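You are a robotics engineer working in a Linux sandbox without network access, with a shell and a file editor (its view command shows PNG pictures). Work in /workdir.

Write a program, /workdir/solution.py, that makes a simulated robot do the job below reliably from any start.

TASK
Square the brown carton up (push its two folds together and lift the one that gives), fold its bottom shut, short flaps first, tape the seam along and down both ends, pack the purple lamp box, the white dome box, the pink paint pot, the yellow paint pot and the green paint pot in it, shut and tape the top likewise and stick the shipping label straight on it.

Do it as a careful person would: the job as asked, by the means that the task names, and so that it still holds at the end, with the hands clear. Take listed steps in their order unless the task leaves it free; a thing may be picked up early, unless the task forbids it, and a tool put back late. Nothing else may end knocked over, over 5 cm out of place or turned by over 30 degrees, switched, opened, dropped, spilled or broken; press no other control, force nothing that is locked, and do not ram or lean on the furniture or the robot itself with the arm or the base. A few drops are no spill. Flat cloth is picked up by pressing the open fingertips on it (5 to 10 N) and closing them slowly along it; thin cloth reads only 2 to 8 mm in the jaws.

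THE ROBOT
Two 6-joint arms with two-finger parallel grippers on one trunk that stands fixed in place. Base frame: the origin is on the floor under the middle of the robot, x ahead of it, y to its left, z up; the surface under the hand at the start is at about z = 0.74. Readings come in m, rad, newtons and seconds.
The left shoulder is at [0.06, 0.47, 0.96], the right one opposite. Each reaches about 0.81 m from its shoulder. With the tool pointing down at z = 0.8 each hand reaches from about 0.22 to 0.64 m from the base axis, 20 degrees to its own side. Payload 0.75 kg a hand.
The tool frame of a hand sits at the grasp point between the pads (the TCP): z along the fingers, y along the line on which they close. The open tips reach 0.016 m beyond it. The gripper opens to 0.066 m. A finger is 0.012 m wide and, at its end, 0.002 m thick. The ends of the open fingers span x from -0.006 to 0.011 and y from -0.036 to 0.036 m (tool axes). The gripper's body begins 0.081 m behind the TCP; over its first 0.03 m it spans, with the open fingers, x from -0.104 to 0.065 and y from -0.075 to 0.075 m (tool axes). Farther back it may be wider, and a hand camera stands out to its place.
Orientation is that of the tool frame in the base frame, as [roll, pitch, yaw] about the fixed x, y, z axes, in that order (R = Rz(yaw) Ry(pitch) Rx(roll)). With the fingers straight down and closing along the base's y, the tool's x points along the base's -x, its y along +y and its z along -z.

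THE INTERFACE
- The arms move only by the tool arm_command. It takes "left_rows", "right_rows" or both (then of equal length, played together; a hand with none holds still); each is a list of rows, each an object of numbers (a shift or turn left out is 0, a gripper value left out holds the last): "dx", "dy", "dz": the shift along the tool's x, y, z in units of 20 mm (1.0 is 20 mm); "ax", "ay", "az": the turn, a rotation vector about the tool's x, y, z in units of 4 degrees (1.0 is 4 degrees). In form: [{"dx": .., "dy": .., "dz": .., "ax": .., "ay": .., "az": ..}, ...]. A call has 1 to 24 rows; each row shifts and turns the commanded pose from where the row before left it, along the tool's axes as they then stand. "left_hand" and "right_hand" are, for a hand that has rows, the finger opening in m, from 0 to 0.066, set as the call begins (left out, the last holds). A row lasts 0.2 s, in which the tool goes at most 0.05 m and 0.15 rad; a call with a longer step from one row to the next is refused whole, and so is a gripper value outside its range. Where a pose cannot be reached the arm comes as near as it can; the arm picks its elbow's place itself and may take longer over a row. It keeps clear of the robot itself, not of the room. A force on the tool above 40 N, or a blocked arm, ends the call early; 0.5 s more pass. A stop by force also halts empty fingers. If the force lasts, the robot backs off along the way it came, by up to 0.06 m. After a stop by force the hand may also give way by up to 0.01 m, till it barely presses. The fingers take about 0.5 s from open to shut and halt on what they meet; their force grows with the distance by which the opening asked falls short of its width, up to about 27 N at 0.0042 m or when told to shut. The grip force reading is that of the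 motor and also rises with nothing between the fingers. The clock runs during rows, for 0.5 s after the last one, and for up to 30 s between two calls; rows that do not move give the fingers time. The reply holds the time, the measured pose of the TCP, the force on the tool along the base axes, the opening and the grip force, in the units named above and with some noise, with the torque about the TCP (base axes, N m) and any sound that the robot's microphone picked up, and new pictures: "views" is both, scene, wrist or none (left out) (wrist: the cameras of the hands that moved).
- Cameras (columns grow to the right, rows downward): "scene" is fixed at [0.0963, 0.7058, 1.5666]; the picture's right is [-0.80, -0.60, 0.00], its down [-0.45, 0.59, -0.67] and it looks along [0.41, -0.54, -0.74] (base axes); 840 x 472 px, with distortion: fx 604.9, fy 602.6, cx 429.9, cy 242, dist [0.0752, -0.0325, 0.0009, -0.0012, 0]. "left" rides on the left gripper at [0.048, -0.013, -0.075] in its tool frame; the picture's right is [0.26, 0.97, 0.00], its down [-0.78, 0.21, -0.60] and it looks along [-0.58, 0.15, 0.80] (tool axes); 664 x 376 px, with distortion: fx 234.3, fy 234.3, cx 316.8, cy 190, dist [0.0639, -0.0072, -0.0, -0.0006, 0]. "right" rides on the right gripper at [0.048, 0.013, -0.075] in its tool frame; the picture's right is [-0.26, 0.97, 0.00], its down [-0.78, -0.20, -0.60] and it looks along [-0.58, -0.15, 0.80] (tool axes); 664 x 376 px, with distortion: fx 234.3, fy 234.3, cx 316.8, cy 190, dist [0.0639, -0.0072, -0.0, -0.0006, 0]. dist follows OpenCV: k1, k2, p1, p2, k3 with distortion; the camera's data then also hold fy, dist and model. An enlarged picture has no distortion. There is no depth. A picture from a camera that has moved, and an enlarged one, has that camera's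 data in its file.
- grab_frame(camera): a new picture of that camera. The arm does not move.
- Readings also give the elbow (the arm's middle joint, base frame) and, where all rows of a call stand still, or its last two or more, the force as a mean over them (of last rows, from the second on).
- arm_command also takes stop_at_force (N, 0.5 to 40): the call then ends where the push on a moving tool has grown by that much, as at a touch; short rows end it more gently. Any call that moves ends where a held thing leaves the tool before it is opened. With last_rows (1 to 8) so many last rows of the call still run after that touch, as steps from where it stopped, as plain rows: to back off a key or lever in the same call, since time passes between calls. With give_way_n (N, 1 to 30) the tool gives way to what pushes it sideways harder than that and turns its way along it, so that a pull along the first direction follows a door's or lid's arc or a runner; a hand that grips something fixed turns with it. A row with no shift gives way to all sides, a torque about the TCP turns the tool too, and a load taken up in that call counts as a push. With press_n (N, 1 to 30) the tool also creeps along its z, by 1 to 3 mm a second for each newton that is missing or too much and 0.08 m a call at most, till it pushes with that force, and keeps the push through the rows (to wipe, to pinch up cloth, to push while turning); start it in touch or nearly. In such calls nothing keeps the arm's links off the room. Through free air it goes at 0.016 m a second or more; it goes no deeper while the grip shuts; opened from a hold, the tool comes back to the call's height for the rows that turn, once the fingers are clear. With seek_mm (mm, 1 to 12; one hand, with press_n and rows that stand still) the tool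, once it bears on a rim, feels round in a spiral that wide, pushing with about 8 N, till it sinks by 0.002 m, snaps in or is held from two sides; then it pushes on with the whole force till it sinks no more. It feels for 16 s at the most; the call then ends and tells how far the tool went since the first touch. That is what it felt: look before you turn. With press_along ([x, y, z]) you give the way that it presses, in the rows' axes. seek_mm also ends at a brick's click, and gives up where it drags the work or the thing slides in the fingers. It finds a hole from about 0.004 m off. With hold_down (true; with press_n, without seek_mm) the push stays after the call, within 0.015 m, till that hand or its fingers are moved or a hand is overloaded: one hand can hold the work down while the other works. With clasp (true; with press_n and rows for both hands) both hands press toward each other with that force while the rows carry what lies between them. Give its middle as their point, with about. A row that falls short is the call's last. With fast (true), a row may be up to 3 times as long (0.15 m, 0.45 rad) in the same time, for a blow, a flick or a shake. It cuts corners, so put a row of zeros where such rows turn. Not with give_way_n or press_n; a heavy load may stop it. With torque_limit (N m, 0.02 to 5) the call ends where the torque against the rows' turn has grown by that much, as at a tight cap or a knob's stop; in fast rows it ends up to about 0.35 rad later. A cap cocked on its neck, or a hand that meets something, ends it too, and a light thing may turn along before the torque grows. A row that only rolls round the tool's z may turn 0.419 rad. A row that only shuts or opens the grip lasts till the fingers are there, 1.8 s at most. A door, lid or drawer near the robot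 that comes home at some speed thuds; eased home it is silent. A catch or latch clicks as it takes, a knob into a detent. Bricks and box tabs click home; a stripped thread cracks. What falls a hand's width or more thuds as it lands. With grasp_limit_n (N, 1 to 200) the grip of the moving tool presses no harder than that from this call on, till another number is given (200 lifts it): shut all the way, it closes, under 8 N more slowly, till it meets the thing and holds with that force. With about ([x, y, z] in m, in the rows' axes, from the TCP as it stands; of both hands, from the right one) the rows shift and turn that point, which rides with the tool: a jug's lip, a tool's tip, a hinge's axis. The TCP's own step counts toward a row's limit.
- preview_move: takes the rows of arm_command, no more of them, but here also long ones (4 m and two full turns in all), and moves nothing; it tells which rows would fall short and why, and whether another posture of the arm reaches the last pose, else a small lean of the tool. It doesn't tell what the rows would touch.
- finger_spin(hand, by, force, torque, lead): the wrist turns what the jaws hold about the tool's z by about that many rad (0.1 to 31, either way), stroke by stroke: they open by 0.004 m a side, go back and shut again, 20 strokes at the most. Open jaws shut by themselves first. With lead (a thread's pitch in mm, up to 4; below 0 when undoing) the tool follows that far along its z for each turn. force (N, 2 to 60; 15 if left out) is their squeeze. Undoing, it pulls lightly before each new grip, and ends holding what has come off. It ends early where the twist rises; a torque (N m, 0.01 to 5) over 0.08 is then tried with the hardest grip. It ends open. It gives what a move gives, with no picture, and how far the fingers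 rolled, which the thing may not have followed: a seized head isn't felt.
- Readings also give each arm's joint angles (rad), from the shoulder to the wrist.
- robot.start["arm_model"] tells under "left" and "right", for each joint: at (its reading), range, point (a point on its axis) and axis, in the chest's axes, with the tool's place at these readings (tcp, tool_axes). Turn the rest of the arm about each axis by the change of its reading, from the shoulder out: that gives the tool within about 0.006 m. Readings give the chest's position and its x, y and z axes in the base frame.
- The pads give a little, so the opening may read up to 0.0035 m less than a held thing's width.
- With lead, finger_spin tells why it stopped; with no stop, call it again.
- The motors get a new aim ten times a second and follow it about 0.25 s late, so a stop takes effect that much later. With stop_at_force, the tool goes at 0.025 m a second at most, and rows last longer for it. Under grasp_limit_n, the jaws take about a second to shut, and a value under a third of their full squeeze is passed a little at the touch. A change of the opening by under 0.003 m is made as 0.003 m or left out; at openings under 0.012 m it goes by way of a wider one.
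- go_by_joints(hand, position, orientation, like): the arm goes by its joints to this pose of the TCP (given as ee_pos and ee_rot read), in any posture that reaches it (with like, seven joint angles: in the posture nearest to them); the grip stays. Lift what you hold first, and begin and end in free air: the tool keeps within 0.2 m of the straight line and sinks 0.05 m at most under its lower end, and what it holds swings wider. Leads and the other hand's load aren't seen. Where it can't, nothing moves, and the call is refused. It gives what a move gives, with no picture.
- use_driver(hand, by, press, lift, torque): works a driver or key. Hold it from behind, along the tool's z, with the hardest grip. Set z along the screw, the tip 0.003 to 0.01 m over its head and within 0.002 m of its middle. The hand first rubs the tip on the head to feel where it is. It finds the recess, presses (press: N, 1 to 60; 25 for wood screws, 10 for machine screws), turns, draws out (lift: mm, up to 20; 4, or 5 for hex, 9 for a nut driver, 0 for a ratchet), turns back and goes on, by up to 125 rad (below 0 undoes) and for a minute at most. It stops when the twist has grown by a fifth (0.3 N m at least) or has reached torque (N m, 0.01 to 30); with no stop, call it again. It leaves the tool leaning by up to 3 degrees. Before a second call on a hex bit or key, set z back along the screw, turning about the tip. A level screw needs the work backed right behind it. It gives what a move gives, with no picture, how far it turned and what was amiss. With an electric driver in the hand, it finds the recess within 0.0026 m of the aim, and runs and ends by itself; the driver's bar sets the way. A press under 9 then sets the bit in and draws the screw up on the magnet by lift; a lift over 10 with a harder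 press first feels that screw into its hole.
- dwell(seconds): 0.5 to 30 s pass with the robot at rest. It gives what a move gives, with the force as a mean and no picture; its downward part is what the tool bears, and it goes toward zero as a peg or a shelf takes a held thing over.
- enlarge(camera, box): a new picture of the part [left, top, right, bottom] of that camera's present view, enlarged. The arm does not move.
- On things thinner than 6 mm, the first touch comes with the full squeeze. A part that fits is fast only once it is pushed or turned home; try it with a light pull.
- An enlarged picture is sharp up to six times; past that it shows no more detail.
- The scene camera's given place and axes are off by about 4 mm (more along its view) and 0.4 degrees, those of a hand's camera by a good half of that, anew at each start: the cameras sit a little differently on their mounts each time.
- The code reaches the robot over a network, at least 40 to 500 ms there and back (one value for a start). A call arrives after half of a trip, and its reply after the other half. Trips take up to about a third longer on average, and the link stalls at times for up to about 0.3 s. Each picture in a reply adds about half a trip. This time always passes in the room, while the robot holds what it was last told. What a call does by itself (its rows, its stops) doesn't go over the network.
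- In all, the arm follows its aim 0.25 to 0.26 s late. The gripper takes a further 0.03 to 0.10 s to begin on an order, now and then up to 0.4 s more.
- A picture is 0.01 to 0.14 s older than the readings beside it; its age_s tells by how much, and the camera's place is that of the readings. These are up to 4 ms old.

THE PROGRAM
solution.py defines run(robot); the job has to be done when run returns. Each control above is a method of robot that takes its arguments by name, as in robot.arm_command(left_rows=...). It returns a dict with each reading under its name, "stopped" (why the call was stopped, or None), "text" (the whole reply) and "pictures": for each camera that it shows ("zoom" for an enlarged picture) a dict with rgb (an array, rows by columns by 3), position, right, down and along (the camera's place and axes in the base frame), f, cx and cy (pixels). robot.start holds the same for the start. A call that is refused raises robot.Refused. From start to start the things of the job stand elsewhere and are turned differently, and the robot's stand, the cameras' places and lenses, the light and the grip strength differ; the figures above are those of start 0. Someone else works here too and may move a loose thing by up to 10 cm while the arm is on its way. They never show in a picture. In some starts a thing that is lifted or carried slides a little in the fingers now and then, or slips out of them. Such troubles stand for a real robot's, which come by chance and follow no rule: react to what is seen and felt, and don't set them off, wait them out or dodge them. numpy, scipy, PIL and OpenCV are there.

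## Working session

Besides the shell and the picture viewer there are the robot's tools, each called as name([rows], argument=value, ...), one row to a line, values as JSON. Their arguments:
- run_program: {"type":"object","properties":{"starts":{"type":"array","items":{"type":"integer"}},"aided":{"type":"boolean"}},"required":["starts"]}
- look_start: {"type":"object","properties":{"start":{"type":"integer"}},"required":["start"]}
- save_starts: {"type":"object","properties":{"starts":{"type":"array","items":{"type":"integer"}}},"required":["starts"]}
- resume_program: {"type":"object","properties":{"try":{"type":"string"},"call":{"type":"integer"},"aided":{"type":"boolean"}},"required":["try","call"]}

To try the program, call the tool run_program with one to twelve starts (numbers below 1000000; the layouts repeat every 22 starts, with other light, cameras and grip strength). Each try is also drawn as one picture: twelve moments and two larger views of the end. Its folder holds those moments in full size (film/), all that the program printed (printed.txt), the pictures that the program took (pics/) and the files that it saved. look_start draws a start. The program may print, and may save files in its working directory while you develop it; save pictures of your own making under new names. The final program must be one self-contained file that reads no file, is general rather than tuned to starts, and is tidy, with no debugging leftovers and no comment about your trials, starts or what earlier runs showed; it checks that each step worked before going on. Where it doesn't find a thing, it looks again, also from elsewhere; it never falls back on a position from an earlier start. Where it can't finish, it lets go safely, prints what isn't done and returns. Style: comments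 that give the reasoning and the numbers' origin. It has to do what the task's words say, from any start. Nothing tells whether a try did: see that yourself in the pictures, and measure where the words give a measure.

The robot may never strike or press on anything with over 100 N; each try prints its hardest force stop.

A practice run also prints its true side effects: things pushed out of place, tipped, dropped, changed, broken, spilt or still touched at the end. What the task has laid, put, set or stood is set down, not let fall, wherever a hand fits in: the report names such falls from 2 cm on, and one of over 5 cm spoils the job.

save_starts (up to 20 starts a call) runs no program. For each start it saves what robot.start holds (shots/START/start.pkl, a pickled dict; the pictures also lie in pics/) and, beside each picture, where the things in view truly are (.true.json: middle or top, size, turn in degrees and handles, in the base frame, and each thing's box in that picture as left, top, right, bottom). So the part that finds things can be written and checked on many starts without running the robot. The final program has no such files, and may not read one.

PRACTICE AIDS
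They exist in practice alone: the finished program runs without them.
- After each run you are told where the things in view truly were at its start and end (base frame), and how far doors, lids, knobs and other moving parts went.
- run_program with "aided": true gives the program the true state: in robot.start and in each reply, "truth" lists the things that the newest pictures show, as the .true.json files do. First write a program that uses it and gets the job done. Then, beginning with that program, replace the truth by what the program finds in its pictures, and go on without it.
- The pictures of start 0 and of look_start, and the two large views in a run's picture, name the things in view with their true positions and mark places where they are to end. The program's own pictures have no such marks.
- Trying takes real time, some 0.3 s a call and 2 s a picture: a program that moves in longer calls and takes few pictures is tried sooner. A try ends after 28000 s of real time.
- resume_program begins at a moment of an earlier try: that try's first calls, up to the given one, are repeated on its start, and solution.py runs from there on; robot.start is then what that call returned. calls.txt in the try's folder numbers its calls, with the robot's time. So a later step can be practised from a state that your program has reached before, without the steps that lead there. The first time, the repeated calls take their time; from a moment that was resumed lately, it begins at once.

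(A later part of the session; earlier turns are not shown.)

```bash
cd /workdir; cat src/k_flaps.py src/p_job.py src/j_turn.py
```

```text
# ---------------------------------------------------------------- the flaps

class Folding(Turning):

    def flap_track(self, hand, wall, opposite, angles, radius, opening):
        """Joint angles with which the fingertips push a flap through these angles; open ones both bear on it at first."""
        end, sense, stages = self.carton.end_up, np.sign(angles[-1] - angles[0]), []
        inward = self.carton.wall(wall)[0].R[:, 1]
        other_half = Slab(Pose(self.carton.deck.p + inward * 0.2 + Z * 0.1, axes_zy(Z, inward)), (0.15, 0.2, 0.25))
        room, to_other = self.obstacles(hand, ["carton"], other_arm=False), self.gaps(hand, [other_half], opening)
        entry = [(angles[0], 0.03, 0.015)] if sense > 0 else [(angles[0], 0.018, 0.05), (angles[0], 0.018, 0)]
        for angle, off, up in entry + [(angle, 0, 0) for angle in angles]:
            carton = self.carton.folded({(wall, end): angle, (opposite, end): angle})
            frame, _ = carton.flap(wall, end)
            # Where the tips cannot get at the flap's face, the fingers' flank may push its edge.
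            flank = angle < -10 if sense > 0 else angle > -40
            push, R = sense * frame.R[:, 1], carton.deck.R @ leanings()
            if opening and angle < 50:
                skew, lean, roll = grid([-15, 0, 15], np.arange(-60, 61, 5) + angle, [-90, 90])
                R = frame.R @ turn(Y, skew) @ turn(X, lean) @ DOWN @ turn(Z, roll)
            R = R[R[..., 2] @ push > (-0.3 if flank else 0.35)]
            slabs = carton.slabs()
            own = [slab for slab in slabs if slab.name in ((wall, end), (wall, 0))]
            to_own = self.gaps(hand, own, opening, tips=2)
            to_rest = self.gaps(hand, room + [slab for slab in slabs if slab not in own], opening)
            least = (0.004 if up else -0.002) if off else -0.016 if flank else -0.0025
            stages.append((touching(frame((0, -sense * (BOARD / 2 + off), radius + up)), push, R, opening), 0.5 * (1 - R[..., 2] @ push),
                           lambda q, a=to_own, b=to_rest, least=least:
                           crowding(a(q), least, max(least, -0.003) + 0.006) / 4 + crowding(b(q), 0.003)
                           + crowding(to_other(q), 0.008, 0.016)))
        track, _ = best_chain(self.arms[hand], stages)
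        log("flap", hand, wall, round(_, 2), [np.round(self.carton.deck.R.T @ forward(hand, q).R[:, 2], 1).tolist() for q in track])
        return track

    def push_flaps(self, walls, angles, radius, rest, force=0.0, openings=(0.0, 0.0)):
        """Fold two facing flaps together, so that their pushes cancel, and let their creases set."""
        end, sense = self.carton.end_up, np.sign(angles[-1] - angles[0])
        walls = dict(zip(HANDS, sorted(walls, key=lambda name: -self.carton.wall(name)[0].p[1])))
        tracks = {hand: self.flap_track(hand, walls[hand], walls[OTHER[hand]], angles, radius, opening) for hand, opening in zip(HANDS, openings)}
        for hand, opening in zip(HANDS, openings):
            self.go(hand, tracks[hand][0], opening)
        self.confirm_carton()
        poses = {hand: [forward(hand, q) for q in track] for hand, track in tracks.items()}
        self.carton = self.carton.folded({(wall, end): 0.7 * rest for wall in walls.values()})        # a guess, should this fail
        self.move(poses["left"][1:], poses["right"][1:], speed=0.06, spin=25)
        # The creases hold the soft arms back, so these lean on harder till the tips are there.
        pushes = {hand: sense * self.carton.folded({(wall, end): angles[-1]}).flap(wall, end)[0].R[:, 1] for hand, wall in walls.items()}
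        forces = dict.fromkeys(HANDS, 0.0)
        for _ in range(4):
            lags = {hand: (poses[hand][-1](TIP) - self.at(hand)(TIP)) @ pushes[hand] for hand in HANDS}
            log("lags", np.round([lag * 1000 for lag in lags.values()], 1), np.round(list(forces.values()), 1))
            if max(lags.values()) < 0.002 or max(forces.values()) >= force:
                break
            forces = {hand: np.clip(forces[hand] + lags[hand] * 600, 0, force) for hand in HANDS}
            self.move(*(self.arms[hand].pressing(tracks[hand][-1], forces[hand] * pushes[hand]) for hand in HANDS), speed=0.03, hold=1)
        self.note("pushed")
        self.call("dwell", seconds=15)
        # The hands go back the same way until the flaps have left them, and then up.
        back = [i - len(angles) for i, angle in enumerate(angles) if sense * (angle - rest) > -30][::-1][1:]
        self.move(*([poses[hand][i] for i in back] + [poses[hand][back[-1]].shifted(Z * 0.04)] for hand in HANDS), speed=0.06, spin=25)
        self.carton = self.carton.folded({(wall, end): rest for wall in walls.values()})
        # A crease alone leaves the tips 5 to 9 mm short, and less than 2 mm once they lean on it.
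        if max(lags.values()) > (0.008 if force else 0.015):
            raise Trouble("a flap does not give")

    def long_flaps(self):
        return [self.carton.flaps[wall, self.carton.end_up] for wall in LONG_WALLS]

    def splay(self):
        """Bend the long flaps outward, since a hand does not fit between them."""
        if max(self.long_flaps()) > -30:
            # The fingers are open, for between two single tips the light carton would swing round.
            self.push_flaps(LONG_WALLS, (0, -20, -40, -60, -78), 0.062, -44, openings=(OPEN, OPEN))
            self.look_round()
        if max(self.long_flaps()) > -30:
            raise Trouble("a long flap still stands up")

    def fold_short_flaps(self):
        # Between two single tips an open tube may shear shut, so for that the left fingers are spread.
        self.push_flaps(SHORT_WALLS, (-5, 20, 45, 70, 90, 110, 125, 140, 150), 0.05, 90, 14, (0.0 if self.carton.shut else 0.04, 0.0))

    def fold_long_flaps(self):
        splayed = min(self.long_flaps())
        self.push_flaps(LONG_WALLS, (*np.arange(splayed - 5, -14, 15), -5, 20, 45, 70, 97), 0.06, 53)


# ------------------------------------------------------------------ the job

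TRIES = 7


class Job(Labelling):

    def withdraw(self):
        """Let go of everything safely and bring the hands clear."""
        for hand in HANDS:
            arm = self.arms[hand]
            if arm.carried and not self.has(hand, arm.carried):
                # It has slipped out, and is to be looked for below the hand.
                self.fallen.add(arm.carried)
                below = self.taken[0].shifted((arm.aim.p - forward(hand, self.taken[2]).p) * [1, 1, 0])
                inside = self.carton.deck.inv() * below
                if self.carton.shut and self.carton.end_up > 0 and arm.carried in ITEMS and (np.abs(inside.p[:2]) < (LONG / 2, WIDE / 2)).all():
                    self.packed[arm.carried] = inside.shifted(2 * BOARD * Z)
                else:
                    self.things[arm.carried] = below
                arm.unload()
            if np.abs(arm.q - self.rests[hand]).max() > 0.2 and not arm.carried:
                arm.unload()
                self.grip(hand, min(self.opening(hand) + 0.012, OPEN))
                self.back_off(hand)
        for hand in HANDS:
            if self.arms[hand].carried:
                self.back_off(hand)
                self.park(OTHER[hand])
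                if self.arms[hand].carried == "gun":
                    self.put_gun_back()
                else:
                    self.set_down(hand, *self.taken)

    def back_off(self, hand):
        """Draw a hand back along its fingers or upward, whichever has more room."""
        arm, here = self.arms[hand], self.at(hand)
        outward = np.array([unit(Z * up - here.R[:, 2] * (1 - up)) for up in ((1,) if arm.carried else (0, 0.3, 0.6, 1))])
        gaps = self.gaps(hand, self.obstacles(hand), self.opening(hand))
        try:
            track = best_track(arm, stack([here.shifted(outward * way) for way in (0.02, 0.06)]),
                               lambda q, k: 4 - 100 * gaps(q), near=50 * arm.q)[1]
            self.move(**{hand: forward(hand, track[-1])}, speed=0.06)
        except Trouble:
            pass

    def attempt(self, step, *arguments):
        """Do a step from a fresh look at the table; if it goes wrong, let go and begin it again."""
        self.leeway = 0.0
        for self.tries in range(TRIES):
            try:
                if self.tries:
                    self.withdraw()
                self.look_round()
                self.save(f"{step.__name__}{''.join(map(str, arguments))}_{self.carton.end_up * self.carton.stands}_{self.tries}")
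                if step != self.square:
                    self.clear(WORK_SPACE)
                return step(*arguments)
            except Trouble as trouble:
                print(f"Trouble: {trouble}.")
                self.trouble(trouble)
                if isinstance(trouble, NoRoom):
                    self.leeway = min(self.leeway + 0.004, 0.012)
        raise Trouble("the step failed each time")

    def steps(self):
        """What is to be done, in order: its words, its method and that method's arguments."""
        def shutting(end):
            return [(f"fold the short {end} flaps", self.fold_short_flaps), (f"fold the long {end} flaps", self.fold_long_flaps),
                    (f"tape the {end}", self.tape)]
        return [("square the carton", self.square), ("stand it bottom up", self.stand_up, -1), *shutting("bottom"),
                ("lay it on its side", self.lay_down), ("stand it upright", self.stand_up, 1), ("spread its long flaps", self.splay),
                *[(f"pack the {name} {'box' if name in ('lamp', 'dome') else 'pot'}", self.pack, name) for name in ITEMS],
                ("move the goods clear of the flaps", self.make_way), *shutting("top"), ("stick the label on", self.label)]


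def run(robot):
    job = Job(robot)
    steps = job.steps()
    try:
        job.survey()
        while steps:
            job.attempt(*steps[0][1:])
            steps.pop(0)
        print("The carton is packed, taped and labelled.")
    except Trouble as trouble:
        print(f"Stopped, as {trouble}. Not done: {', '.join(step[0] for step in steps)}.")
        with suppress(Trouble):
            job.withdraw()
            for hand in HANDS:
                job.park(hand)


# ------------------------------------------------------- turning the carton

class Turning(Squaring):

    def station(self, end):
        """The carton as it stands to be worked on, that end up: slantwise, which keeps both wrists off their stops."""
        y, yaw = (-0.03, 132) if end < 0 else (-0.01, 138)
        return upright_carton(max(0.39, self.edge + 0.1), y, np.radians(yaw), end)

    def press_on(self, hand, face, places, opening, force, clear_of, height, carton, loose=False):
        """Press a hand on the best of these places of a level face; if open, it straddles the face's x axis."""
        arm = self.arms[hand]
        lean, roll = grid(np.arange(-50, 51, 10), [0, 180])
        R = face.R @ (turn(Y, lean) @ DOWN @ turn(Z, roll) if opening else leanings(40, 10, 30))
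        place, which = grid(np.arange(len(places)), np.arange(len(R)))
        poses = touching(face(np.array(places)[place]), -Z, R[which], opening)
        to_carton = self.gaps(hand, carton.slabs(), opening, tips=3)
        to_rest = self.gaps(hand, self.obstacles(hand, ["carton"], other_arm=False) + clear_of, opening)
        _, (above, on), _ = best_track(arm, stack([poses.shifted(Z * height), poses]),
                                       lambda q, k: crowding(to_rest(q)) + crowding(to_carton(q), 0, 0.004),
                                       4 * (1 + poses.R[:, 2, 2]) + 0.2 * place)
        log("hold", _, on)
        self.go(hand, above, opening)
        if loose:
            self.confirm_carton()
        self.move(**{hand: forward(hand, on)}, speed=0.05)
        self.move(**{hand: arm.pressing(on, -Z * force)}, speed=0.03, hold=1)
        self.carton = carton
        log("pressed", hand, np.round((self.at(hand).p - forward(hand, on).p) * 1000, 1))
        # On a shut carton the hand comes to rest within 5 mm of the height expected.
        if abs(self.at(hand).p[2] - forward(hand, on).p[2]) > 0.009 + 0.001 * self.tries:
            raise Trouble(f"the {hand} hand did not come to rest on the carton")

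    def hold_down(self, hand, places, opening, force, clear_of, height, loose=True):
        """Hold the upper flaps shut."""
        shut = self.carton.folded({(wall, self.carton.end_up): 90 for wall in WALLS})
        self.press_on(hand, self.carton.deck, places, opening, force, clear_of, height, shut, loose)

    def let_go(self, hand):
        """Lift a hand straight off what it presses on."""
        self.move(**{hand: self.at(hand).shifted(Z * 0.03)}, speed=0.05)

    @staticmethod
    def turning_way(carton, goal, haste, count=13):
        """Poses of the carton's middle as it is turned over its long axis and swung to the goal."""
        a, b = carton.middle, goal.middle
        swing = np.degrees(np.arctan2(np.cross(a.R[:, 0], b.R[:, 0])[2], a.R[:, 0] @ b.R[:, 0]))
        pitch = np.degrees(rotvec(a.R.T @ turn(Z, -swing) @ b.R)[0])
        corners = a.inv()(np.concatenate([slab.corners() for slab in carton.slabs()]))
        # An open tube shears shut if its long axis dips by a few degrees; the other way it stays square.
        raised = 0 if carton.shut else 8
        way = []
        for t in np.linspace(0, 1, count):
            R = turn(Z, swing * t ** haste) @ a.R @ turn(X, pitch * t)
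            R = turn(np.cross(R[:, 0], Z), raised * np.sin(np.pi * t)) @ R
            p = a.p + (b.p - a.p) * t
            way.append(Pose((p[0], p[1], TABLE + 0.02 - (corners @ R[2]).min()), R))
        return [a] + way + [b]

    def plan_turn(self, hand, carton, flap, grips, ready, price, goal, opening, pushed=()):
        """The cost and a hand's track, by the best of these grips on a flap, to turn the carton to the goal."""
        held, off = (carton.middle.inv() * carton.flap(*flap)[0] * poses for poses in (grips, ready))
        room = self.obstacles(hand, ["carton"], other_arm=False)
        on_way = self.gaps(hand, room, opening)
        before, after = (self.gaps(hand, room + [s for s in c.slabs() if s.name not in (flap, *pushed)], opening)
                         for c in (carton, goal))
        found = [(np.inf, None)]
        for haste in (1, 0.5, 2):
            way = self.turning_way(carton, goal, haste)
            sweep = Shape.of(*[placed(pose * carton.middle.inv(), carton.slabs()) for pose in way])
            gap = sweep.gaps(Shape.of(room[1:])).min()
            steps = [carton.middle * off] + [pose * held for pose in way] + [goal.middle * off]
            gaps = [before] * 2 + [on_way] * (len(steps) - 4) + [after] * 2
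            try:
                _, track, cost = best_track(self.arms[hand], stack(steps), lambda q, k: crowding(gaps[k](q)), price + crowding(gap))
                found.append((cost, track))
                log("  turn", hand, flap, round(cost, 2), haste, grips[_].p, grips[_].R[:, 2])
            except Trouble:
                pass
        return min(found, key=lambda f: f[0])

    def pinches(self, hand):
        """The 4 mm board reads about 2.4 mm in the jaws."""
        if not 0.001 < self.opening(hand) < 0.012:
            raise Trouble(f"the {hand} hand has no hold of the flap")

    def turn_carton(self, hand, track, goal):
        """Carry the pinched carton along a track and set it down."""
        arm, poses = self.arms[hand], [forward(hand, q) for q in track]
        self.note("pinched")
        self.pinches(hand)
        arm.weight = (1.5, poses[1].inv()(self.carton.middle.p))
        self.move(**{hand: poses[2:-2]}, speed=0.1, spin=25)
        self.note("turned")
        log("pinch", self.opening(hand))
        arm.weight = (0.0, TIP)
        self.pinches(hand)
        self.move(**{hand: poses[-2].shifted(-0.001 * Z)}, speed=0.04)
        self.note("down")
        self.carton = goal

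    def plan_stand(self, carton, end):
        """The best way to pinch the lying carton's upper flap and stand it at the station, that end up."""
        wall, goal = max(LONG_WALLS, key=lambda name: carton.wall(name)[0].p[2]), self.station(end)
        along, slant, roll = grid([-0.03, -0.015, 0, 0.015, 0.03], np.arange(-60, 61, 10), [0, 180])
        grips = tip_at(np.outer(along, X) + Z * (FLAP - 0.028), turn(Y, slant) @ DOWN @ turn(Z, roll))
        price = 20 * np.abs(along) + (slant / 60) ** 2
        return min([(*self.plan_turn(hand, carton, (wall, end), grips, grips.shifted(Z * 0.05), price, goal, 0.04), hand, goal) for hand in HANDS],
                   key=lambda f: f[0])

    def stand_up(self, end):
        if self.carton.stands and self.carton.end_up == end:
            return
        if self.carton.opened < 85 and not self.carton.shut:
            self.square()
        _, track, hand, goal = self.plan_stand(self.carton, end)
        log("stand", hand, _)
        if track is None:
            raise NoRoom("there is no room to stand the carton up")
        self.go(hand, track[0], 0.04)
        self.confirm_carton()
        self.move(**{hand: forward(hand, track[1])}, speed=0.08)
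        self.grip(hand, 0.0)
        self.turn_carton(hand, track, goal)
        self.grip(hand, 0.04)
        self.move(**{hand: forward(hand, track[-1])}, speed=0.1)

    def plan_lay(self):
        """The best way to pinch a long flap of the upturned carton by its side edge and lay the carton on its side."""
        carton, found = self.carton, []
        depth, radius, slant, roll = grid([0.018, 0.024], [0.04, 0.048, 0.056], np.arange(15, 36, 4), [0, 180])
        for hand in HANDS:
            beside = max(SHORT_WALLS, key=lambda name: -SENSE[hand] * carton.wall(name)[0].p[1])
            for wall in LONG_WALLS:
                flap, half = carton.folded({(wall, 1): 0}).flap(wall, 1)
                side = np.sign(flap.inv()(carton.wall(beside)[0].p)[0])
                grips = tip_at(np.c_[side * (half - depth), 0 * depth, radius], turn(Y, -side * (90 - slant)) @ turn(Z, roll))
                lying = axes_zy(flap.R[:, 1] * [-1, -1, 0], -Z) @ flap.R.T @ carton.pose.R
                for x, swing in zip(*grid(carton.middle.p[0] + vec(0.03, 0.08), [-40, -20, 0, 20, 40])):
                    middle = Pose((x, -0.01, TABLE + WIDE / 2 + BOARD), turn(Z, swing) @ lying)
                    goal = Carton(middle * carton.middle.inv() * carton.pose, carton.opened, carton.flaps)
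                    cost, track = self.plan_turn(hand, carton, (wall, 1), grips, grips * Pose(-Z * 0.048),
                                                 3 - 40 * depth - 30 * radius, goal, 0.026, [(beside, 1)])
                    if track is not None:
                        found.append((cost + self.plan_stand(goal, 1)[0], track, hand, goal))
                        log("lay", hand, wall, x, swing, round(cost, 2), round(found[-1][0], 2))
        if not found:
            raise NoRoom("there is no room to lay the carton down")
        return min(found, key=lambda f: f[0])

    def lay_down(self):
        if not self.carton.stands:
            return
        _, track, hand, goal = self.plan_lay()
        log("lay down", hand, _)
        other = OTHER[hand]
        self.go(hand, track[0], 0.026)
        self.hold_down(other, [(x, 0, 0) for x in (0, -0.03, 0.03)], 0.0, 20, self.sweep(hand, track[:2], 0.026), 0.04)
        self.move(**{hand: forward(hand, track[1])}, speed=0.04)
        self.note("in")
        self.grip(hand, 0.0)
        self.let_go(other)
        self.park(other)
        self.turn_carton(hand, track, goal)
        # The short flap wedges the inner finger, which would drag the carton along as it draws out.
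        wall = max((goal.wall(name)[0] for name in LONG_WALLS), key=lambda frame: frame.p[2])
        face = wall * Pose(-Y * BOARD / 2, turn(X, 90))
        self.press_on(other, face, [(x, 0, 0) for x in (0, -0.04, 0.04)], 0.0, 12, self.sweep(hand, track[-2:], 0.026), 0.04, goal)
        self.grip(hand, 0.012)
        self.move(**{hand: forward(hand, track[-1])}, speed=0.06)
        self.let_go(other)
```

```bash
cd /workdir; cat src/e_plan.py; cat dev/off.py dev/t_sv.py dev/t_fit.py dev/t_fit2.py; cat dev/dv.py
```

```text
# --------------------------------------------------------------- clearance
# The robot keeps clear of nothing in the room, so every motion is first tried on a model in which
# the arms and the things are sets of boxes.

def block(x, y, z, pose=Pose(), name=""):
    """A box from its ranges, in mm, along the axes of a frame."""
    ranges = np.array([x, y, z]) / 1000
    return Slab(pose * Pose(ranges.mean(1)), (ranges[:, 1] - ranges[:, 0]) / 2, name)


# Measured on pictures of the arms. The links are numbered as links() returns them.
BODY = [(0, block((-35, 35), (-50, 50), (0, 300))), (0, block((-25, 90), (-50, 50), (265, 335))),
        (1, block((-28, 28), (-50, 50), (-30, 60))), (1, block((-22, 22), (-24, 24), (60, 200))),
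        (2, block((-30, 30), (-42, 42), (-110, 25))),
        (3, block((-42, 42), (-42, 42), (-232, -145))), (3, block((-38, 27), (-38, 38), (-145, -100))),
        (3, block((-19, 21), (-77, 77), (-105, -72))),           # the fingers' rail
        (3, block((-112, -60), (-27, 27), (-142, -93))), (3, block((-62, -35), (-18, 18), (-150, -110))),
        (3, block((20, 63), (-26, 26), (-95, -68)))]             # the two cameras and their stalk
# A finger in slices from its tip back: the range along the tool's x, the thickness, the range along z.
FINGER = [((-2, 11), 3, (11, 16)), ((-4, 12), 6, (3, 11)), ((-8, 15), 10, (-7, 3)), ((-12, 18), 14, (-18, -7)),
          ((-16, 21), 19, (-30, -18)), ((-21, 25), 25, (-45, -30)), ((-27, 29), 33, (-72, -45))]
ROOM = [block((190, 1200), (-900, 900), (600, 740), name="table"),
        block((-300, 195), (-700, 700), (600, 832), name="platform")]


class Shape:
    """Boxes through the moments of a motion: centres and axes by moment and box, and half sizes."""

    def __init__(self, p, R, half):
        self.p, self.R, self.half = p, R, half

    @staticmethod
    def of(*moments):
        return Shape(np.array([[s.pose.p for s in slabs] for slabs in moments]),
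                     np.array([[s.pose.R for s in slabs] for slabs in moments]),
                     np.array([s.half for s in moments[0]]))

    @staticmethod
    def arm(hand, q, opening, load=(), tips=0):
        """An arm with what it carries, less the first `tips` slices of its fingers."""
        parts = BODY + [(3, slab) for slab in load]
        for x, thick, z in FINGER[tips:]:
            parts += [(3, block(x, sorted((k * opening * 500, k * (opening * 500 + thick))), z)) for k in (-1, 1)]
        origins, axes = links(hand, np.atleast_2d(q))
        link, local = [i for i, _ in parts], Shape.of([slab for _, slab in parts])
        axes = axes[:, link]
        return Shape(origins[:, link] + (axes @ local.p[0, :, :, None])[..., 0], axes @ local.R, local.half)

    def only(self, boxes):
        return Shape(self.p[:, boxes], self.R[:, boxes], self.half[boxes])

    def during(self, moments):
        return Shape(self.p[moments], self.R[moments], self.half) if len(self.p) > 1 else self

    def gaps(self, other, most=0.05):
        """For each moment the least gap to another shape: below zero where they overlap."""
        count, batch = max(len(self.p), len(other.p)), 1 + 100000 // (len(self.half) * len(other.half))
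        if count > batch:             # in batches, to spare memory
            return np.concatenate([self.during(slice(i, i + batch)).gaps(other.during(slice(i, i + batch)), most)
                                   for i in range(0, count, batch)])
        pa, Ra, pb, Rb = (np.broadcast_to(v, (count,) + v.shape[1:]) for v in (self.p, self.R, other.p, other.R))
        # Only pairs whose one box comes near the ball round the other are worked out in full.
        local = pa[:, None] @ Rb - (pb[:, :, None] @ Rb)
        outside = np.maximum(np.abs(local) - other.half[:, None], 0)
        k, j, i = np.nonzero((outside * outside).sum(-1) < (most + np.linalg.norm(self.half, axis=1)) ** 2)
        a, b = self.half[i], other.half[j]
        M = np.swapaxes(Ra[k, i], 1, 2) @ Rb[k, j]
        t = ((pb[k, j] - pa[k, i])[:, None] @ Ra[k, i])[:, 0]
        A, u, v = np.abs(M), [1, 2, 0], [2, 0, 1]
        # Two boxes are apart by the widest gap along a face's normal or across two edges.
        faces = np.maximum(np.abs(t) - a - (A @ b[..., None])[..., 0],
                           np.abs(t[:, None] @ M)[:, 0] - b - (a[:, None] @ A)[:, 0])
        edges = (np.abs(t[:, v, None] * M[:, u] - t[:, u, None] * M[:, v])
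                 - a[:, u, None] * A[:, v] - a[:, v, None] * A[:, u]
                 - b[:, None, u] * A[:, :, v] - b[:, None, v] * A[:, :, u] - 1e-5) / np.sqrt(np.maximum(1 - M * M, 1e-9))
        least = np.full(count, most)
        np.minimum.at(least, k, np.maximum(faces.max(1), edges.max((1, 2))))
        return least


def self_gaps(shape):
    """Gaps between a hand (past its wrist) and its own upper arm."""
    return shape.only(slice(7, None)).gaps(shape.only(slice(0, 3)))


def between(a, b, step=0.04):
    """Joint angles from a to b, close enough that no part of the arm moves more than about 2 cm."""
    count = int(np.abs((b - a) * [1, 1, 0.8, 0.45, 0.45, 0.3]).max() / step) + 2
    return np.linspace(a, b, count)


def strain(arm, q):
    """A cost for postures near the joints' stops, near full stretch or with the wrist straight."""
    read = q - arm.offset
    room = np.min([(read - JOINT_MIN).min(-1), (JOINT_MAX - read).min(-1),
                   0.5 * (read[..., 2] - 0.25), np.abs(read[..., 4]) + 0.05], axis=0)
    return np.where(room > 0.1, 3 * np.maximum(1 - room / 0.45, 0) ** 2, np.inf)


def crowding(gap, least=0.004, ample=0.022):
    """A cost for coming close to things."""
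    return np.where(gap > least, 8 * np.maximum(1 - (gap - least) / (ample - least), 0) ** 2, np.inf)


def all_tracks(arm, poses, cost, price=0.0, near=None):
    """For each run of poses (by candidate and step) its joint track and its cost.

    cost(q, step) prices postures; a run costs its own price and that of its dearest step."""
    q = inverse(arm.hand, poses.p, poses.R)
    count, q = q.shape[1], q.reshape(-1, *q.shape[2:])
    total = strain(arm, q).max(1) + np.resize(price, len(q))
    total[np.abs(np.diff(q, axis=1)).max((1, 2), initial=0) > 0.9] = np.inf
    if near is not None:
        total += 0.1 * np.nan_to_num(np.linalg.norm(q[:, 0] - near, axis=1))
    crowded = np.zeros(len(q))
    for step in range(q.shape[1]):
        alive = np.nonzero(np.isfinite(total + crowded))[0]
        if len(alive):
            crowded[alive] = np.maximum(crowded[alive], cost(q[alive, step], step))
    # Each run was tried with the wrist bent either way.
    better = np.argmin((total + crowded).reshape(2, count), 0) * count + np.arange(count)
    return q[better], (total + crowded)[better]


def best_track(arm, poses, cost, price=0.0, near=None):
    """The index, joint track and cost of the cheapest of these runs."""
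    tracks, costs = all_tracks(arm, poses, cost, price, near)
    best = np.argmin(costs)
    if not np.isfinite(costs[best]):
        raise NoRoom(f"the {arm.hand} hand finds no room")
    return best, tracks[best], costs[best]


def best_chain(arm, stages, keep=2500):
    """The cheapest smooth track that takes one of the poses of each stage, and its dearest step.

    A stage is an array of poses, their prices and a function that prices postures."""
    layers = []
    for poses, price, cost in stages:
        q = inverse(arm.hand, poses.p, poses.R).reshape(-1, 6)
        own = strain(arm, q) + np.resize(price, len(q))
        alive = np.isfinite(own)
        q, own = q[alive], own[alive] + (cost(q[alive]) if alive.any() else 0)
        kept = np.argsort(own)[:min(keep, np.isfinite(own).sum())]
        if len(kept) == 0:
            raise NoRoom(f"the {arm.hand} hand finds no room")
        q, own, total, source = q[kept], own[kept], own[kept], None
        if layers:
            leap = cdist(q, layers[-1][0], "sqeuclidean")
            ways = layers[-1][2] + np.where((leap < 0.8) & (np.outer(q[:, 4], layers[-1][0][:, 4]) > 0), 6 * leap, np.inf)
            total, source = own + ways.min(1), ways.argmin(1)
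        layers.append((q, own, total, source))
    best, track, dearest = np.argmin(layers[-1][2]), [], 0
    if not np.isfinite(layers[-1][2][best]):
        raise NoRoom(f"the {arm.hand} hand finds no smooth way")
    for q, own, _, source in layers[::-1]:
        track.insert(0, q[best])
        dearest, best = max(dearest, own[best]), None if source is None else source[best]
    return np.array(track), dearest


RANDOM = np.random.default_rng(0)


def route(arm, goal, gaps, plain=True):
    """Joint angles to go by on a clear way to the goal; gaps(q) tells the clearance of postures."""
    start = arm.q
    ends, bends = gaps(np.array([start, goal])), np.sign([arm.bend(start), arm.bend(goal)])

    def completed(stops):
        """Where the wrist has to pass straight, it does so in a leg of its own."""
        way = []
        for a, b in zip([start] + stops, stops + [goal]):
            if arm.bend(a) * arm.bend(b) < 0:
                straight = a + (b - a) * arm.bend(a) / (a[4] - b[4])
                way += [straight + np.eye(6)[4] * 0.25 * np.sign(arm.bend(end)) for end in (a, b)]
            way.append(b)
        return way

    def shortfall(way):
        """How far the way comes within 25 mm of things; near its ends it may be as close as they are."""
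        q = np.concatenate([between(a, b) for a, b in zip([start] + way, way)])
        far, clear = [np.abs(q - end).max(1) for end in (start, goal)], gaps(q)
        wanted, least = (np.minimum(most, np.min([gap - 0.002 + slope * d for gap, d in zip(ends, far)], axis=0))
                         for most, slope in ((0.025, 0.06), (0.008, 0.01)))
        return np.max(wanted - clear) + 0.015 * np.any(clear < least - 0.001)

    def usable(q):
        return arm.slack(q) > 0.1 and (bends * arm.bend(q)).max() > 0.3

    def above(q):
        """No further stop, or one straight above this end of the way."""
        raised = [nearest_posture(arm.hand, forward(arm.hand, q).shifted(Z * up), q) for up in (0.05, 0.1, 0.16)]
        return [[]] + [[up] for up in raised if up is not None and usable(up) and np.abs(up - q).max() < 0.9]

    def detours(spread):
        for shares in [[0.5], [0.15, 0.85]] * 50:
            head, tail = stops[RANDOM.integers(len(stops))]
            a, b = (head or [start])[0], (tail or [goal])[0]
            # Ways round things mostly lead over them, with the upper arm leaning back.
            shift = (RANDOM.normal(size=6) * [0.6, 0.5, 0.6, 0.8, 0.8, 0.5] - [0, 0.5, 0.3, 0, 0, 0]) * spread
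            vias = [a + (b - a) * t + shift + RANDOM.normal(size=6) * 0.25 * spread for t in shares]
            if all(map(usable, vias)) and gaps(np.array(vias)).min() > 0.03:
                yield head + vias + tail

    best, stops = (np.inf, None), [(head, tail) for head in above(start) for tail in above(goal)]
    for spread in (0, 0.1, 0.25, 0.4, 0.6, 0.8, 1.0, 0.5, 0.7)[not plain:]:
        if best[0] <= 0 or (best[0] < 0.008 and spread > 0.5):
            break
        ways = map(completed, detours(spread) if spread else [head + tail for head, tail in stops])
        for way in sorted(ways, key=lambda way: np.linalg.norm(np.diff([start] + way, axis=0), axis=1).sum())[:25]:
            best = min(best, (shortfall(way), way), key=lambda tried: tried[0])
            if best[0] <= 0:
                break
    if best[0] > 0.015:
        raise NoRoom(f"no clear way was found for the {arm.hand} arm")
    log("route", round(best[0], 3), len(best[1])) if best[0] > 0.004 else None
    return best[1]
# offline look at pictures of an unaided run, with the camera as given
import sys; sys.path.insert(0,'/workdir/dev')
from real import *
import traceback
def plain(f):
    v=View(loadview(f)); v.camera='scene'; v.pose=v.given; return v
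def mk(run,front,yaw,things,flaps,end=1,opened=89):
    st=int(run.split('start')[1]); P=f'/workdir/runs/{run}/pics/'
    open('log.txt','w'); g=Sim(st%22); g.scene=plain(P+'000_scene.png'); g.rests={h:g.resting(h) for h in HANDS}
    for h,a in g.arms.items(): a.q=g.rests[h]
    g.call('x'); g.paint_out(plain(sorted(glob.glob(P+'*scene.png'))[1])); g.P=P
    c=upright_carton(0,0,np.radians(yaw+180),end); c.opened=opened; c.pose=c.pose.shifted((vec(*front,0)-c.slabs()[0].pose.p)*[1,1,0]); g.carton=c.folded(flaps)
    for n,p in things.items():
        if p is None: g.things.pop(n)
        else: g.things[n]=Pose(vec(*p[:2],TABLE+HEIGHTS[n]),turn(Z,p[2]))
    return g
def see(g,n):
    g.look=lambda *a,**k: plain(g.P+f'{n:03d}_zoom.png'); g.saw=lambda v,s,c:setattr(g,'last',(v,s,c)); c0=g.carton
    try: Cell.see_carton(g)
    except Trouble as e: print(e)
    v,s,c=g.last; print(n,f'd={s.disagreement(c):.3f}',np.round((c.middle.p-c0.middle.p)*1000),np.round(np.degrees(rotvec(c.pose.R@c0.pose.R.T)),1),round(c.opened,1),{k[0][0]:round(a) for k,a in c.flaps.items() if k[1]==c.end_up})
    row,col=grid(*[(np.arange(512)-256)/s.focal/2]*2); uv=v.project(s.eye(np.c_[col,row,0*row+1])).reshape(512,512,2).astype(np.float32)
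    rgb=cv2.remap(v.rgb,uv,None,cv2.INTER_LINEAR); rgb=np.clip(255*(rgb/255)**0.7,0,255).astype(np.uint8)
    m=cv2.resize((np.dstack([s.card,s.draw(c.slabs()),1-s.known])*255).astype(np.uint8),(512,512))
    return [rgb[70:430,80:440],m[70:430,80:440]]
from real import *
ims=[]
for f in sys.argv[1:]:
    (v,),c0,free,c,T,n,(s,)=pickle.load(open('/workdir/runs/'+f+'.pkl','rb'))
    row,col=grid(*[(np.arange(512)-256)/s.focal/2]*2); uv=v.project(s.eye(np.c_[col,row,0*row+1])).reshape(512,512,2).astype(np.float32)
    rgb=cv2.remap(v.rgb,uv,None,cv2.INTER_LINEAR); rgb=np.clip(255*(rgb/255)**0.7,0,255).astype(np.uint8)
    m=cv2.resize((np.dstack([s.card,s.draw(c.slabs()),1-s.known])*255).astype(np.uint8),(512,512))
    ims+=[rgb[90:430,100:420],m[90:430,100:420]]
show(ims,4)
from dv import *
import sys
class G: pass
def truth(T,c0):
    g=G(); g.T=T; g.carton=c0; return carton_from_truth(g)
def fitv(carton, silhouette, K):
    def varied(x):
        pose = carton.pose.turned(Z, x[2], carton.middle.p).shifted((x[0] / 1000, x[1] / 1000, 0))
        return Carton(pose, opened + x[3] * shears, carton.flaps).folded({flap: carton.flaps[flap] + angle for flap, angle in zip(free, x[5:])})
    def misfit(x, blur): return silhouette.misfit(varied(x).slabs(), 1 + x[4] / 100, blur)
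    free = [(wall, carton.end_up) for wall in WALLS if carton.stands and carton.flaps[wall, carton.end_up] not in ((90,) if wall in LONG_WALLS else (0, 90))]
    shears = True; opened=90 if K>0.1 else carton.opened
    x, steps = np.zeros(5 + len(free)), np.r_[2, 2, 0.8, 1, 0.5, [2] * len(free)]
    stiffness = np.r_[0.001, 0.001, 0.003, K, 2, [0.02] * len(free)]
    for blur in (12, 12, 8, 8, 5, 0, 3, 3, 1.5, 1.5):
        if not blur:
            for k, flap in enumerate(free, 5):
                tries = np.r_[x[k], np.arange(-70, 100, 15) - carton.flaps[flap]]
                x[k] = min(tries, key=lambda a: np.sum(misfit(np.r_[x[:k], a, x[k + 1:]], 3) ** 2) + stiffness[k] * a * a)
< truncated lines 274-356 >
...pdate(st.get('shoulder',{}))
            for a in s.arms.values():
                for k,v in Arm(a.hand).__dict__.items(): a.__dict__.setdefault(k,v)
            if isinstance(s.packed,list): s.packed={n:s.carton.deck.inv()*s.things.pop(n) for n in s.packed}
            if 'backdrop' not in st and hasattr(robot,'arm_command'): old_backdrop(s,os.path.dirname(state))
            if 'edge' not in st: s.bound_table(); s.set_bias()
        else: Job.__init__(s,robot)
    def set_bias(s):
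        if 'brown carton' in s.T: s.bias=(s.carton.slabs()[0].pose.p-s.T['brown carton']['centre'])*[1,1,0]
    def call(s,name,**a):
        r=Rig.call(s,name,**a); s.n+=1
        for t in r.get('truth') or []: t['n']=s.n; s.T[t['name']]=t
        if 'left_ee_pos' in r:
            with open('rec.pkl','ab') as f: pickle.dump([(h,None,s.read_joints(h),s.arms[h].q-s.arms[h].offset,s.arms[h].drive,s.arms[h].weight,r[h+'_force'],r[h+'_wrist_torque'],s.n) for h in HANDS if s.arms[h].sent is not None],f)
            extra=[l for l in r['text'].split('\n') if not l.startswith(('stops so far','left_','right_','clock','chest','left joints','right joints'))]
            if extra or r['stopped']: log('   call',s.n,r['stopped'],extra)
        return r
    def save(s,name):
        d={k:v for k,v in s.__dict__.items() if k not in('robot','views','track')}; d['shoulder']=dict(SHOULDER); d['reply']={k:v for k,v in s.reply.items() if k!='pictures'}
        pickle.dump(d,open(f'c{s.n}.pkl','wb')); log('SAVED',name,'after call',s.n)
    def rep(s,tag='',hands=HANDS):
        o=f"[{tag}] n={s.n} t={s.reply['clock']}"
        for h in hands:
            p=s.at(h); a=s.arms[h].aim
            o+=f"\n   {h[0]} p={np.round(p.p,3)} e={np.round((p.p-a.p)*1000).astype(int)} a={np.round(np.degrees(rotvec(p.R@a.R.T)),1)} F={np.round(s.reply[h+'_force']).astype(int)} w={s.reply[h+'_width']} eq={np.round(np.degrees(s.joints(h)-s.arms[h].q),1)} q={np.round(s.joints(h),2)}"
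        log(o)
    def car(s,tag=''):
        o=f'   CARTON {tag} n={s.n}:'
        t=s.T.get('brown carton')
        if t: o+=f"{'' if t.get('n')==s.n else ' (old)'} c={t['centre']} yaw={t['yaw']} tilt={t['tilt']}"
        for n,t in sorted(s.T.items(),key=lambda kv:kv[0].split()[-2:][::-1]+[kv[0]]):
            if 'now' in t and t.get('n')==s.n:
                w=n.split()[2:]; o+=f" {w[0][0].upper()}{w[1][0]}={t['now']:.0f}"
        log(o)
    def true_carton(s):
        t=s.T['brown carton']; P={k[13:]:v for k,v in s.T.items() if k.startswith('brown carton ') and 'pivot' in v}
        fresh={k:v for k,v in P.items() if v.get('n')==t.get('n')}
        x=rot_z(np.radians(t['yaw']+180))[:,0]
        z=[-np.array(v['axis']) if False else np.array(v['axis']) for k,v in fresh.items() if k.endswith('wall')]
        return t,fresh
def loadview(path):
    c=json.load(open(path.replace('.png','.json'))); c['rgb']=cv2.imread(path)[:,:,::-1].copy(); return c
def show(ims,cols=2,scale=1.0,out='/workdir/v/m1.png'):
    h=max(i.shape[0] for i in ims); w=max(i.shape[1] for i in ims); rows=(len(ims)+cols-1)//cols
    M=np.zeros((h*rows,w*cols,3),np.uint8)
    for k,i in enumerate(ims): M[k//cols*h:k//cols*h+i.shape[0],k%cols*w:k%cols*w+i.shape[1]]=i
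    cv2.imwrite(out,cv2.resize(M,None,fx=scale,fy=scale,interpolation=cv2.INTER_AREA)[:,:,::-1])
def dots(im,uv,col=(0,255,0),r=1):
    for p in uv:
        if np.all(np.abs(p)<3000): cv2.circle(im,(int(round(p[0]*4)),int(round(p[1]*4))),int(r*4),col,-1,cv2.LINE_AA,2)
    return im
def snap(g,c=(0.47,0.03,0.83),r=(0.2,0.27,0.12)): return g.look('scene',Slab(Pose(c),r).corners())
def gunlog(g,tag=''):
    t=g.T['red tape gun']; p=g.at('right').inv()
    c=p(t['centre']); h=p(t['handles'][0])
    log(f"   GUN {tag} n={g.n}/{t['n']} c={t['centre']} yaw={t['yaw']} tilt={t['tilt']} in tool: c={np.round(c*1000)} h={np.round(h*1000)} w={g.opening('right')} ff={g.reply['right_finger_force']} F={np.round(g.reply['right_force'],1)} T={g.reply['right_wrist_torque']}",[k for k in t if k not in('name','centre','size','yaw','tilt','foot_top_z','handles','n')])
TIPC=vec(0.0045,0,0.016)
def touch(point,R,push,opening=0.0,depth=0.0):
    "tool pose whose tip's foremost corner touches the plane through point (push = direction into it)"
    push=unit(push); back=0.0055*abs(R[:,0]@push)+(opening/2+0.002)*abs(R[:,1]@push)
    return Pose(np.array(point,float)+push*(depth-back)-R@TIPC,R)
def tcarton(g):
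    "centre frame of the tube from the truth: x along long wall, z toward top flaps"
    T={k[13:]:v for k,v in g.T.items() if k.startswith('brown carton ') and v.get('n')==g.n and 'pivot' in v}
    return T
def parts(g):
    for k,v in sorted(tcarton(g).items()): log('      ',k,v['centre'],v['axis'],v['now'])
def reach(hand,*poses):
    for P in poses: builtins.print(hand,np.round(P.p,3),np.round(P.R[:,2],2),[np.round(q,2) for q in postures(hand,P)])
def swing(hand,a,b,point,n=12,arc=0.0):
    "wrist joints go straight from a to b while the tool-fixed point goes straight"
    pa,pb=forward(hand,a)(point),forward(hand,b)(point); out=[]; q=a.copy()
    for t in np.arange(1,n+1)/n:
        q=np.r_[q[:3],(a+(b-a)*t)[3:]]; goal=pa+(pb-pa)*t+Z*arc*np.sin(np.pi*t)
        for _ in range(8):
            P,ax,pt=chain(hand,q); p=P(point); J=np.cross(ax[:3],p-pt[:3]).T
            q[:3]+=np.clip(np.linalg.solve(J,goal-p),-0.2,0.2)
        out.append(q.copy())
    return out

def settle(g,hand,n=2):
    arm=g.arms[hand]
    for _ in range(n):
        arm.trim=arm.trim+(arm.q-g.joints(hand))*0.9; g.play({hand:[arm.q]*2})
def drawshape(im,view,shape,k=0,col=(0,255,0)):
    E=[(a,b) for a in range(8) for b in range(a) if bin(a^b).count('1')==1]
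    for p,R,h in zip(shape.p[k],shape.R[k],shape.half):
        c=Slab(Pose(p,R),h).corners()
        for a,b in E:
            uv=view.project(np.linspace(c[a],c[b],6))
            if np.abs(uv).max()<999: cv2.polylines(im,[np.round(uv*4).astype(np.int32)],False,col,1,cv2.LINE_AA,2)
    return im
NAMES={'lamp':'purple lamp box','dome':'white dome box','pink':'pink paint pot','yellow':'yellow paint pot','green':'green paint pot','feeder':'label feeder','label':'shipping label'}
def things_from_truth(g):
    for k,n in list(NAMES.items())+[('gun',n) for n in g.T if 'tape gun' in n]:
        if n in g.T and k!='feeder': t=g.T[n]; g.things[k]=Pose(t['centre'],turn(Z,t['yaw']))
def carton_from_truth(g):
    "fits the carton's frame to the true places of its parts; flaps that are not listed keep their angle"
    n=max(v.get('n',0) for k,v in g.T.items() if k.startswith('brown carton'))
    P={k[13:]:v for k,v in g.T.items() if k.startswith('brown carton ') and 'pivot' in v and v.get('n',0)==n}
    C=Carton(Pose(),g.carton.opened,g.carton.flaps)
    for k,v in P.items():
        w=k.split()
        if w[1]=='wall': C.opened=v['now'] if w[0]!='back' else 180-v['now']
        else: C.flaps[w[0],1 if w[1]=='top' else -1]=v['now']
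    S={s.name:s for s in C.slabs()}; a=[]; b=[]
    for k,v in P.items():
        w=k.split(); e={'wall':0,'top':1,'bottom':-1}[w[1]]
        a.append(S[w[0],e].pose.p); b.append(v['centre'])
        if e: a.append(C.flap(w[0],e)[0].p); b.append(v['pivot'])
    if g.T['brown carton'].get('n',0)==n: a.append(S['front',0].pose.p); b.append(g.T['brown carton']['centre'])
    a,b=np.array(a),np.array(b); R=Rotation.align_vectors(b-b.mean(0),a-a.mean(0))[0].as_matrix()
    C.pose=Pose(b.mean(0)-R@a.mean(0),R); return C
def _see(g,*a,**k):
    g.carton=carton_from_truth(g); things_from_truth(g); m=g.carton.middle
    log('   truth carton',np.round(m.p,4),'x',np.round(m.R[:,0],3),'z',np.round(m.R[:,2],3),g.carton.opened)
def _saw(g,view,sil,c):
    free=[(w,c.end_up) for w in LONG_WALLS] if c.stands else []
    pickle.dump(([view],g.carton,free,c,g.T,g.n,[sil]),open(f'see{g.n:03d}.pkl','wb'))
    o=f'   SAW n={g.n} d={sil.disagreement(c):.3f} moved={g.carton.middle.gap(c.middle)[0]*1000:.0f} mid={np.round(c.middle.p,3)} open={c.opened:.1f} '+' '.join(f'{k[0][0]}{k[1]}={c.flaps[k]:.0f}' for k in free)
    try:
        t=carton_from_truth(g); b=getattr(g,'bias',np.zeros(3)); o+=f' | err={np.round((c.middle.p-t.middle.p-b)*1000,1)} {np.round(np.degrees(rotvec(c.pose.R@t.pose.R.T)),1)} true open={t.opened:.0f} '+' '.join(f'{t.flaps[k]:.0f}' for k in free)
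    except Exception as e: o+=' no truth'
    log(o)
def _sawt(g,name,seen):
    t=truth_of(g,name) if g.T else None; b=getattr(g,'bias',np.zeros(3))
    log('   SAW',name,g.n,seen and np.round((seen.p-g.things[name].p)*1000,1),'err',seen and t and (np.round((seen.p-t.p-b)*1000,1),round((seen.gap(t)[1]+2)%SYMMETRY[name]-2,1)))
DevRig.saw=_saw; DevRig.saw_thing=_sawt
def _note(g,tag): g.rep(tag); g.car()
DevRig.note=_note
def roll(g,tag):
    H=g.at('right')*g.gun_held; G=g.carton.deck.inv()*H; b=getattr(g,'bias',np.zeros(3))
    t=g.T['red tape gun']; c=H.inv()(t['centre']+b); d=H.inv()(t['handles'][0]+b)-c
    pry=np.degrees(np.arctan2(-d[1],-d[0]))-10.7; dr=np.degrees(np.arctan2(d[2],-d[0]))
    true=G*Pose(c,turn(Z,pry)@turn(Y,dr))
    log(f"  {np.round(np.array(tag)*[1000,1000,1,1,1]).astype(int)} n={g.n} roller={np.round(G(ROLLER)*1000).astype(int)} true={np.round(true(ROLLER)*1000).astype(int)} pitch={np.degrees(np.arctan2(G.R[2,0],-G.R[0,0])):.0f} pry={pry:.0f} dr={dr:.0f} c={np.round(c*1000).astype(int)} t6={g.bears('right')[5]:.2f} w={g.opening('right')*1000:.1f} ff={g.reply['right_finger_force']:.0f} C={np.round(np.array(g.T['brown carton']['centre'][:2])*1000).astype(int)}")
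def gq(g,x,z,pitch,ang=0,f=0,near=None):
    q=g.right.solve(g.gun_on_deck(np.array(x),z,pitch)*g.gun_held.inv(),near)
    return g.right.pressing(q,-f*(g.carton.deck.R@vec(np.sin(np.radians(ang)),0,np.cos(np.radians(ang)))),g.gun_held(ROLLER))
def rolls(g,stops,speed=0.03,spin=15,hold=1):
    stops=np.array([g.last_stop]+list(stops),float); out=[]; q=g.right.q
    for a,b in zip(stops,stops[1:]):
        n=int(np.max(np.abs(b-a)[:3]/(0.012,0.012,5)))+1
        for x,z,p,fx,fz in np.linspace(a,b,n+1)[1:]:
            q=g.right.solve(g.gun_on_deck(np.array(x),z,p)*g.gun_held.inv(),q)
            out.append(g.right.pressing(q,g.carton.deck.R@vec(fx,0,fz),g.gun_held(ROLLER)))
    g.last_stop=stops[-1]; g.move(right=out,speed=speed,spin=spin,hold=hold); roll(g,np.round(stops[-1],3))
    return (g.carton.deck.inv()*g.at('right')*g.gun_held)(ROLLER)
def gunsweep(g,stops):
    out=[]; q=g.right.q
    for x,z,p in stops:
        q=g.right.solve(g.gun_on_deck(np.array(x),z,p)*g.gun_held.inv(),q); s=Shape.arm('right',q,0.022,g.right.load)
        out+=[Slab(Pose(p,R),h) for p,R,h in zip(s.p[0],s.R[0],s.half)]
    return out

def guarded(f):
    import traceback
    def run(robot):
        try: f(robot)
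        except Exception: log(traceback.format_exc()); builtins.print('EXC',traceback.format_exc().splitlines()[-1])
    return run
def truth_of(g,k):
    t=g.T.get(NAMES.get(k,'red tape gun')); return t and Pose(t['centre'],turn(Z,t['yaw']))

def _sawr(g,name,seen):
    t=truth_of(g,name) if g.T else None; b=getattr(g,'bias',np.zeros(3)); last=g.things[name]
    if not seen or last.gap(seen)[0]>0.006 or (t and np.linalg.norm((t.p-last.p+b)[:2])>0.007):
        log('   ROUND',name,g.n,'moved',seen and np.round((seen.p-last.p)*1000),'true',t and np.round((t.p+b-last.p)*1000))
def _held(g,hand,name,tag):
    if name=='gun' and 'red tape gun' in g.T: return droop(g,tag)
    t=g.T.get(NAMES.get(name,'red tape gun')); b=getattr(g,'bias',np.zeros(3))
    if t: log(f"   HELD {name} {tag} n={g.n}/{t.get('n')} w={g.opening(hand)} in tool={np.round(g.at(hand).inv()(t['centre']+b)*1000)} tilt={t.get('tilt')} yaw={t['yaw']}"+(f" deck={np.round(g.carton.deck.inv()(t['centre']+b)*1000)}" if tag in('placed','laid','stuck') else ''))
def _trouble(g,e):
    import traceback
    log('TROUBLE',g.n,e,' '.join(f'{f.name}:{f.lineno}' for f in traceback.extract_tb(e.__traceback__)[1:])); g.note('trouble')
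    if getattr(g,'halt',False): raise RuntimeError(str(e))
DevRig.saw_round=_sawr; DevRig.held=_held; DevRig.trouble=_trouble
def work(g,first=0,last=99):
    for k,st in list(enumerate(g.steps()))[first:last]:
        g.k=k; t0=time.process_time(); log(f'=== {k} {st[1].__name__}',*st[2:],'n',g.n,'clock',g.reply['clock']); g.attempt(*st[1:])
        if k in getattr(g,'shoot',()):
            try: ends(g,str(k))
            except Exception as e: log('ends failed',repr(e))
    g.look_round(); g.save('end'); log('DONE',g.reply['clock'],'cpu',time.process_time())
def droop(g,tag=''):
    t=g.T['red tape gun']; p=(g.at('right')*GUN_GRIP.inv()).inv(); b=getattr(g,'bias',np.zeros(3))
    c=p(t['centre']+b); h=p(t['handles'][0]+b); d=h-c
    log(f"   DROOP {tag} n={g.n}/{t['n']} t={g.reply['clock']} {np.degrees(np.arctan2(d[2],-d[0])):.1f} yaw {np.degrees(np.arctan2(-d[1],-d[0])):.1f} c={np.round(c*1000)} h={np.round(h*1000)} tilt={t['tilt']} w={g.opening('right')} ff={g.reply['right_finger_force']} model={np.round(np.degrees(rotvec((GUN_GRIP*g.gun_held).R)),1)}")
def old_backdrop(g,d):
    st=d.split('start')[1]; d=[x for x in sorted(glob.glob(f'/workdir/runs/*_start{st}'))[::-1] if glob.glob(x+'/pics/00[56]_scene.png') and glob.glob(x+'/see02*.pkl')][0]
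    v=View(loadview(sorted(glob.glob(d+'/pics/00[56]_scene.png'))[0])); v.camera='scene'; g.place(v)
    keep=g.carton; g.carton=pickle.load(open(sorted(glob.glob(d+'/see02*.pkl'))[0],'rb'))[1]; g.paint_out(v); g.carton=keep
def _sawp(g,name,seen):
    t=truth_of(g,name) if g.T else None; b=getattr(g,'bias',np.zeros(3)); o=f'   PACKED {name} n={g.n} seen={bool(seen)} at={np.round(g.packed[name].p[:2]*1000)} jut={g.jut(name)*1000:.0f}'
    if t:
        try:
            d=carton_from_truth(g).deck.inv()*t; o+=f" true={np.round(d.p*1000)} ({g.T[NAMES[name]].get('n')}) tilt={g.T[NAMES[name]].get('tilt')}"
        except Exception: pass
    log(o)
DevRig.saw_packed=_sawp
def ends(g,tag=''):
    "a picture of the far end of the standing carton, with 10 mm marks down the wall"
    D=g.carton.deck; s=-1; hand='right'; target=D((s*0.124,0,-0.03)); Q=[]; C=[]
    for d,y,z,r in zip(*grid([0.13,0.16],[-0.05,0,0.05],[0.04,0.08,0.12],np.arange(-180,180,30))):
        for q in postures(hand,viewing(hand,D((s*(0.124+d),y,z)),target,r)):
            if g.right.slack(q)>0.1: Q.append(q); C.append(np.hypot(y,z+0.03)/d+d*2)
    Q=np.array(Q); q=Q[np.argmin(np.where(g.gaps(hand,g.obstacles(hand),OPEN)(Q)>0.015,C,9))]
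    g.go(hand,q,OPEN); v=g.look(hand); uv=v.project(target[None])[0]
    v=g.view(hand,g.call('enlarge',camera=hand,box=[int(max(uv[0]-90,0)),int(max(uv[1]-70,0)),int(min(uv[0]+90,663)),int(min(uv[1]+70,375))])['pictures']['zoom'])
    im=np.clip(255*(v.rgb/255)**0.55,0,255).astype(np.uint8).copy()
    for y in (-0.035,0.035): dots(im,v.project(D(np.array([(s*0.124,y,-k*0.01) for k in range(8)]))),r=2)
    g.park(hand); show([im],1,out=f'ends{tag}.png')
DevRig.bears=lambda g,hand:(g.joints(hand)-g.arms[hand].q)/GIVE
```

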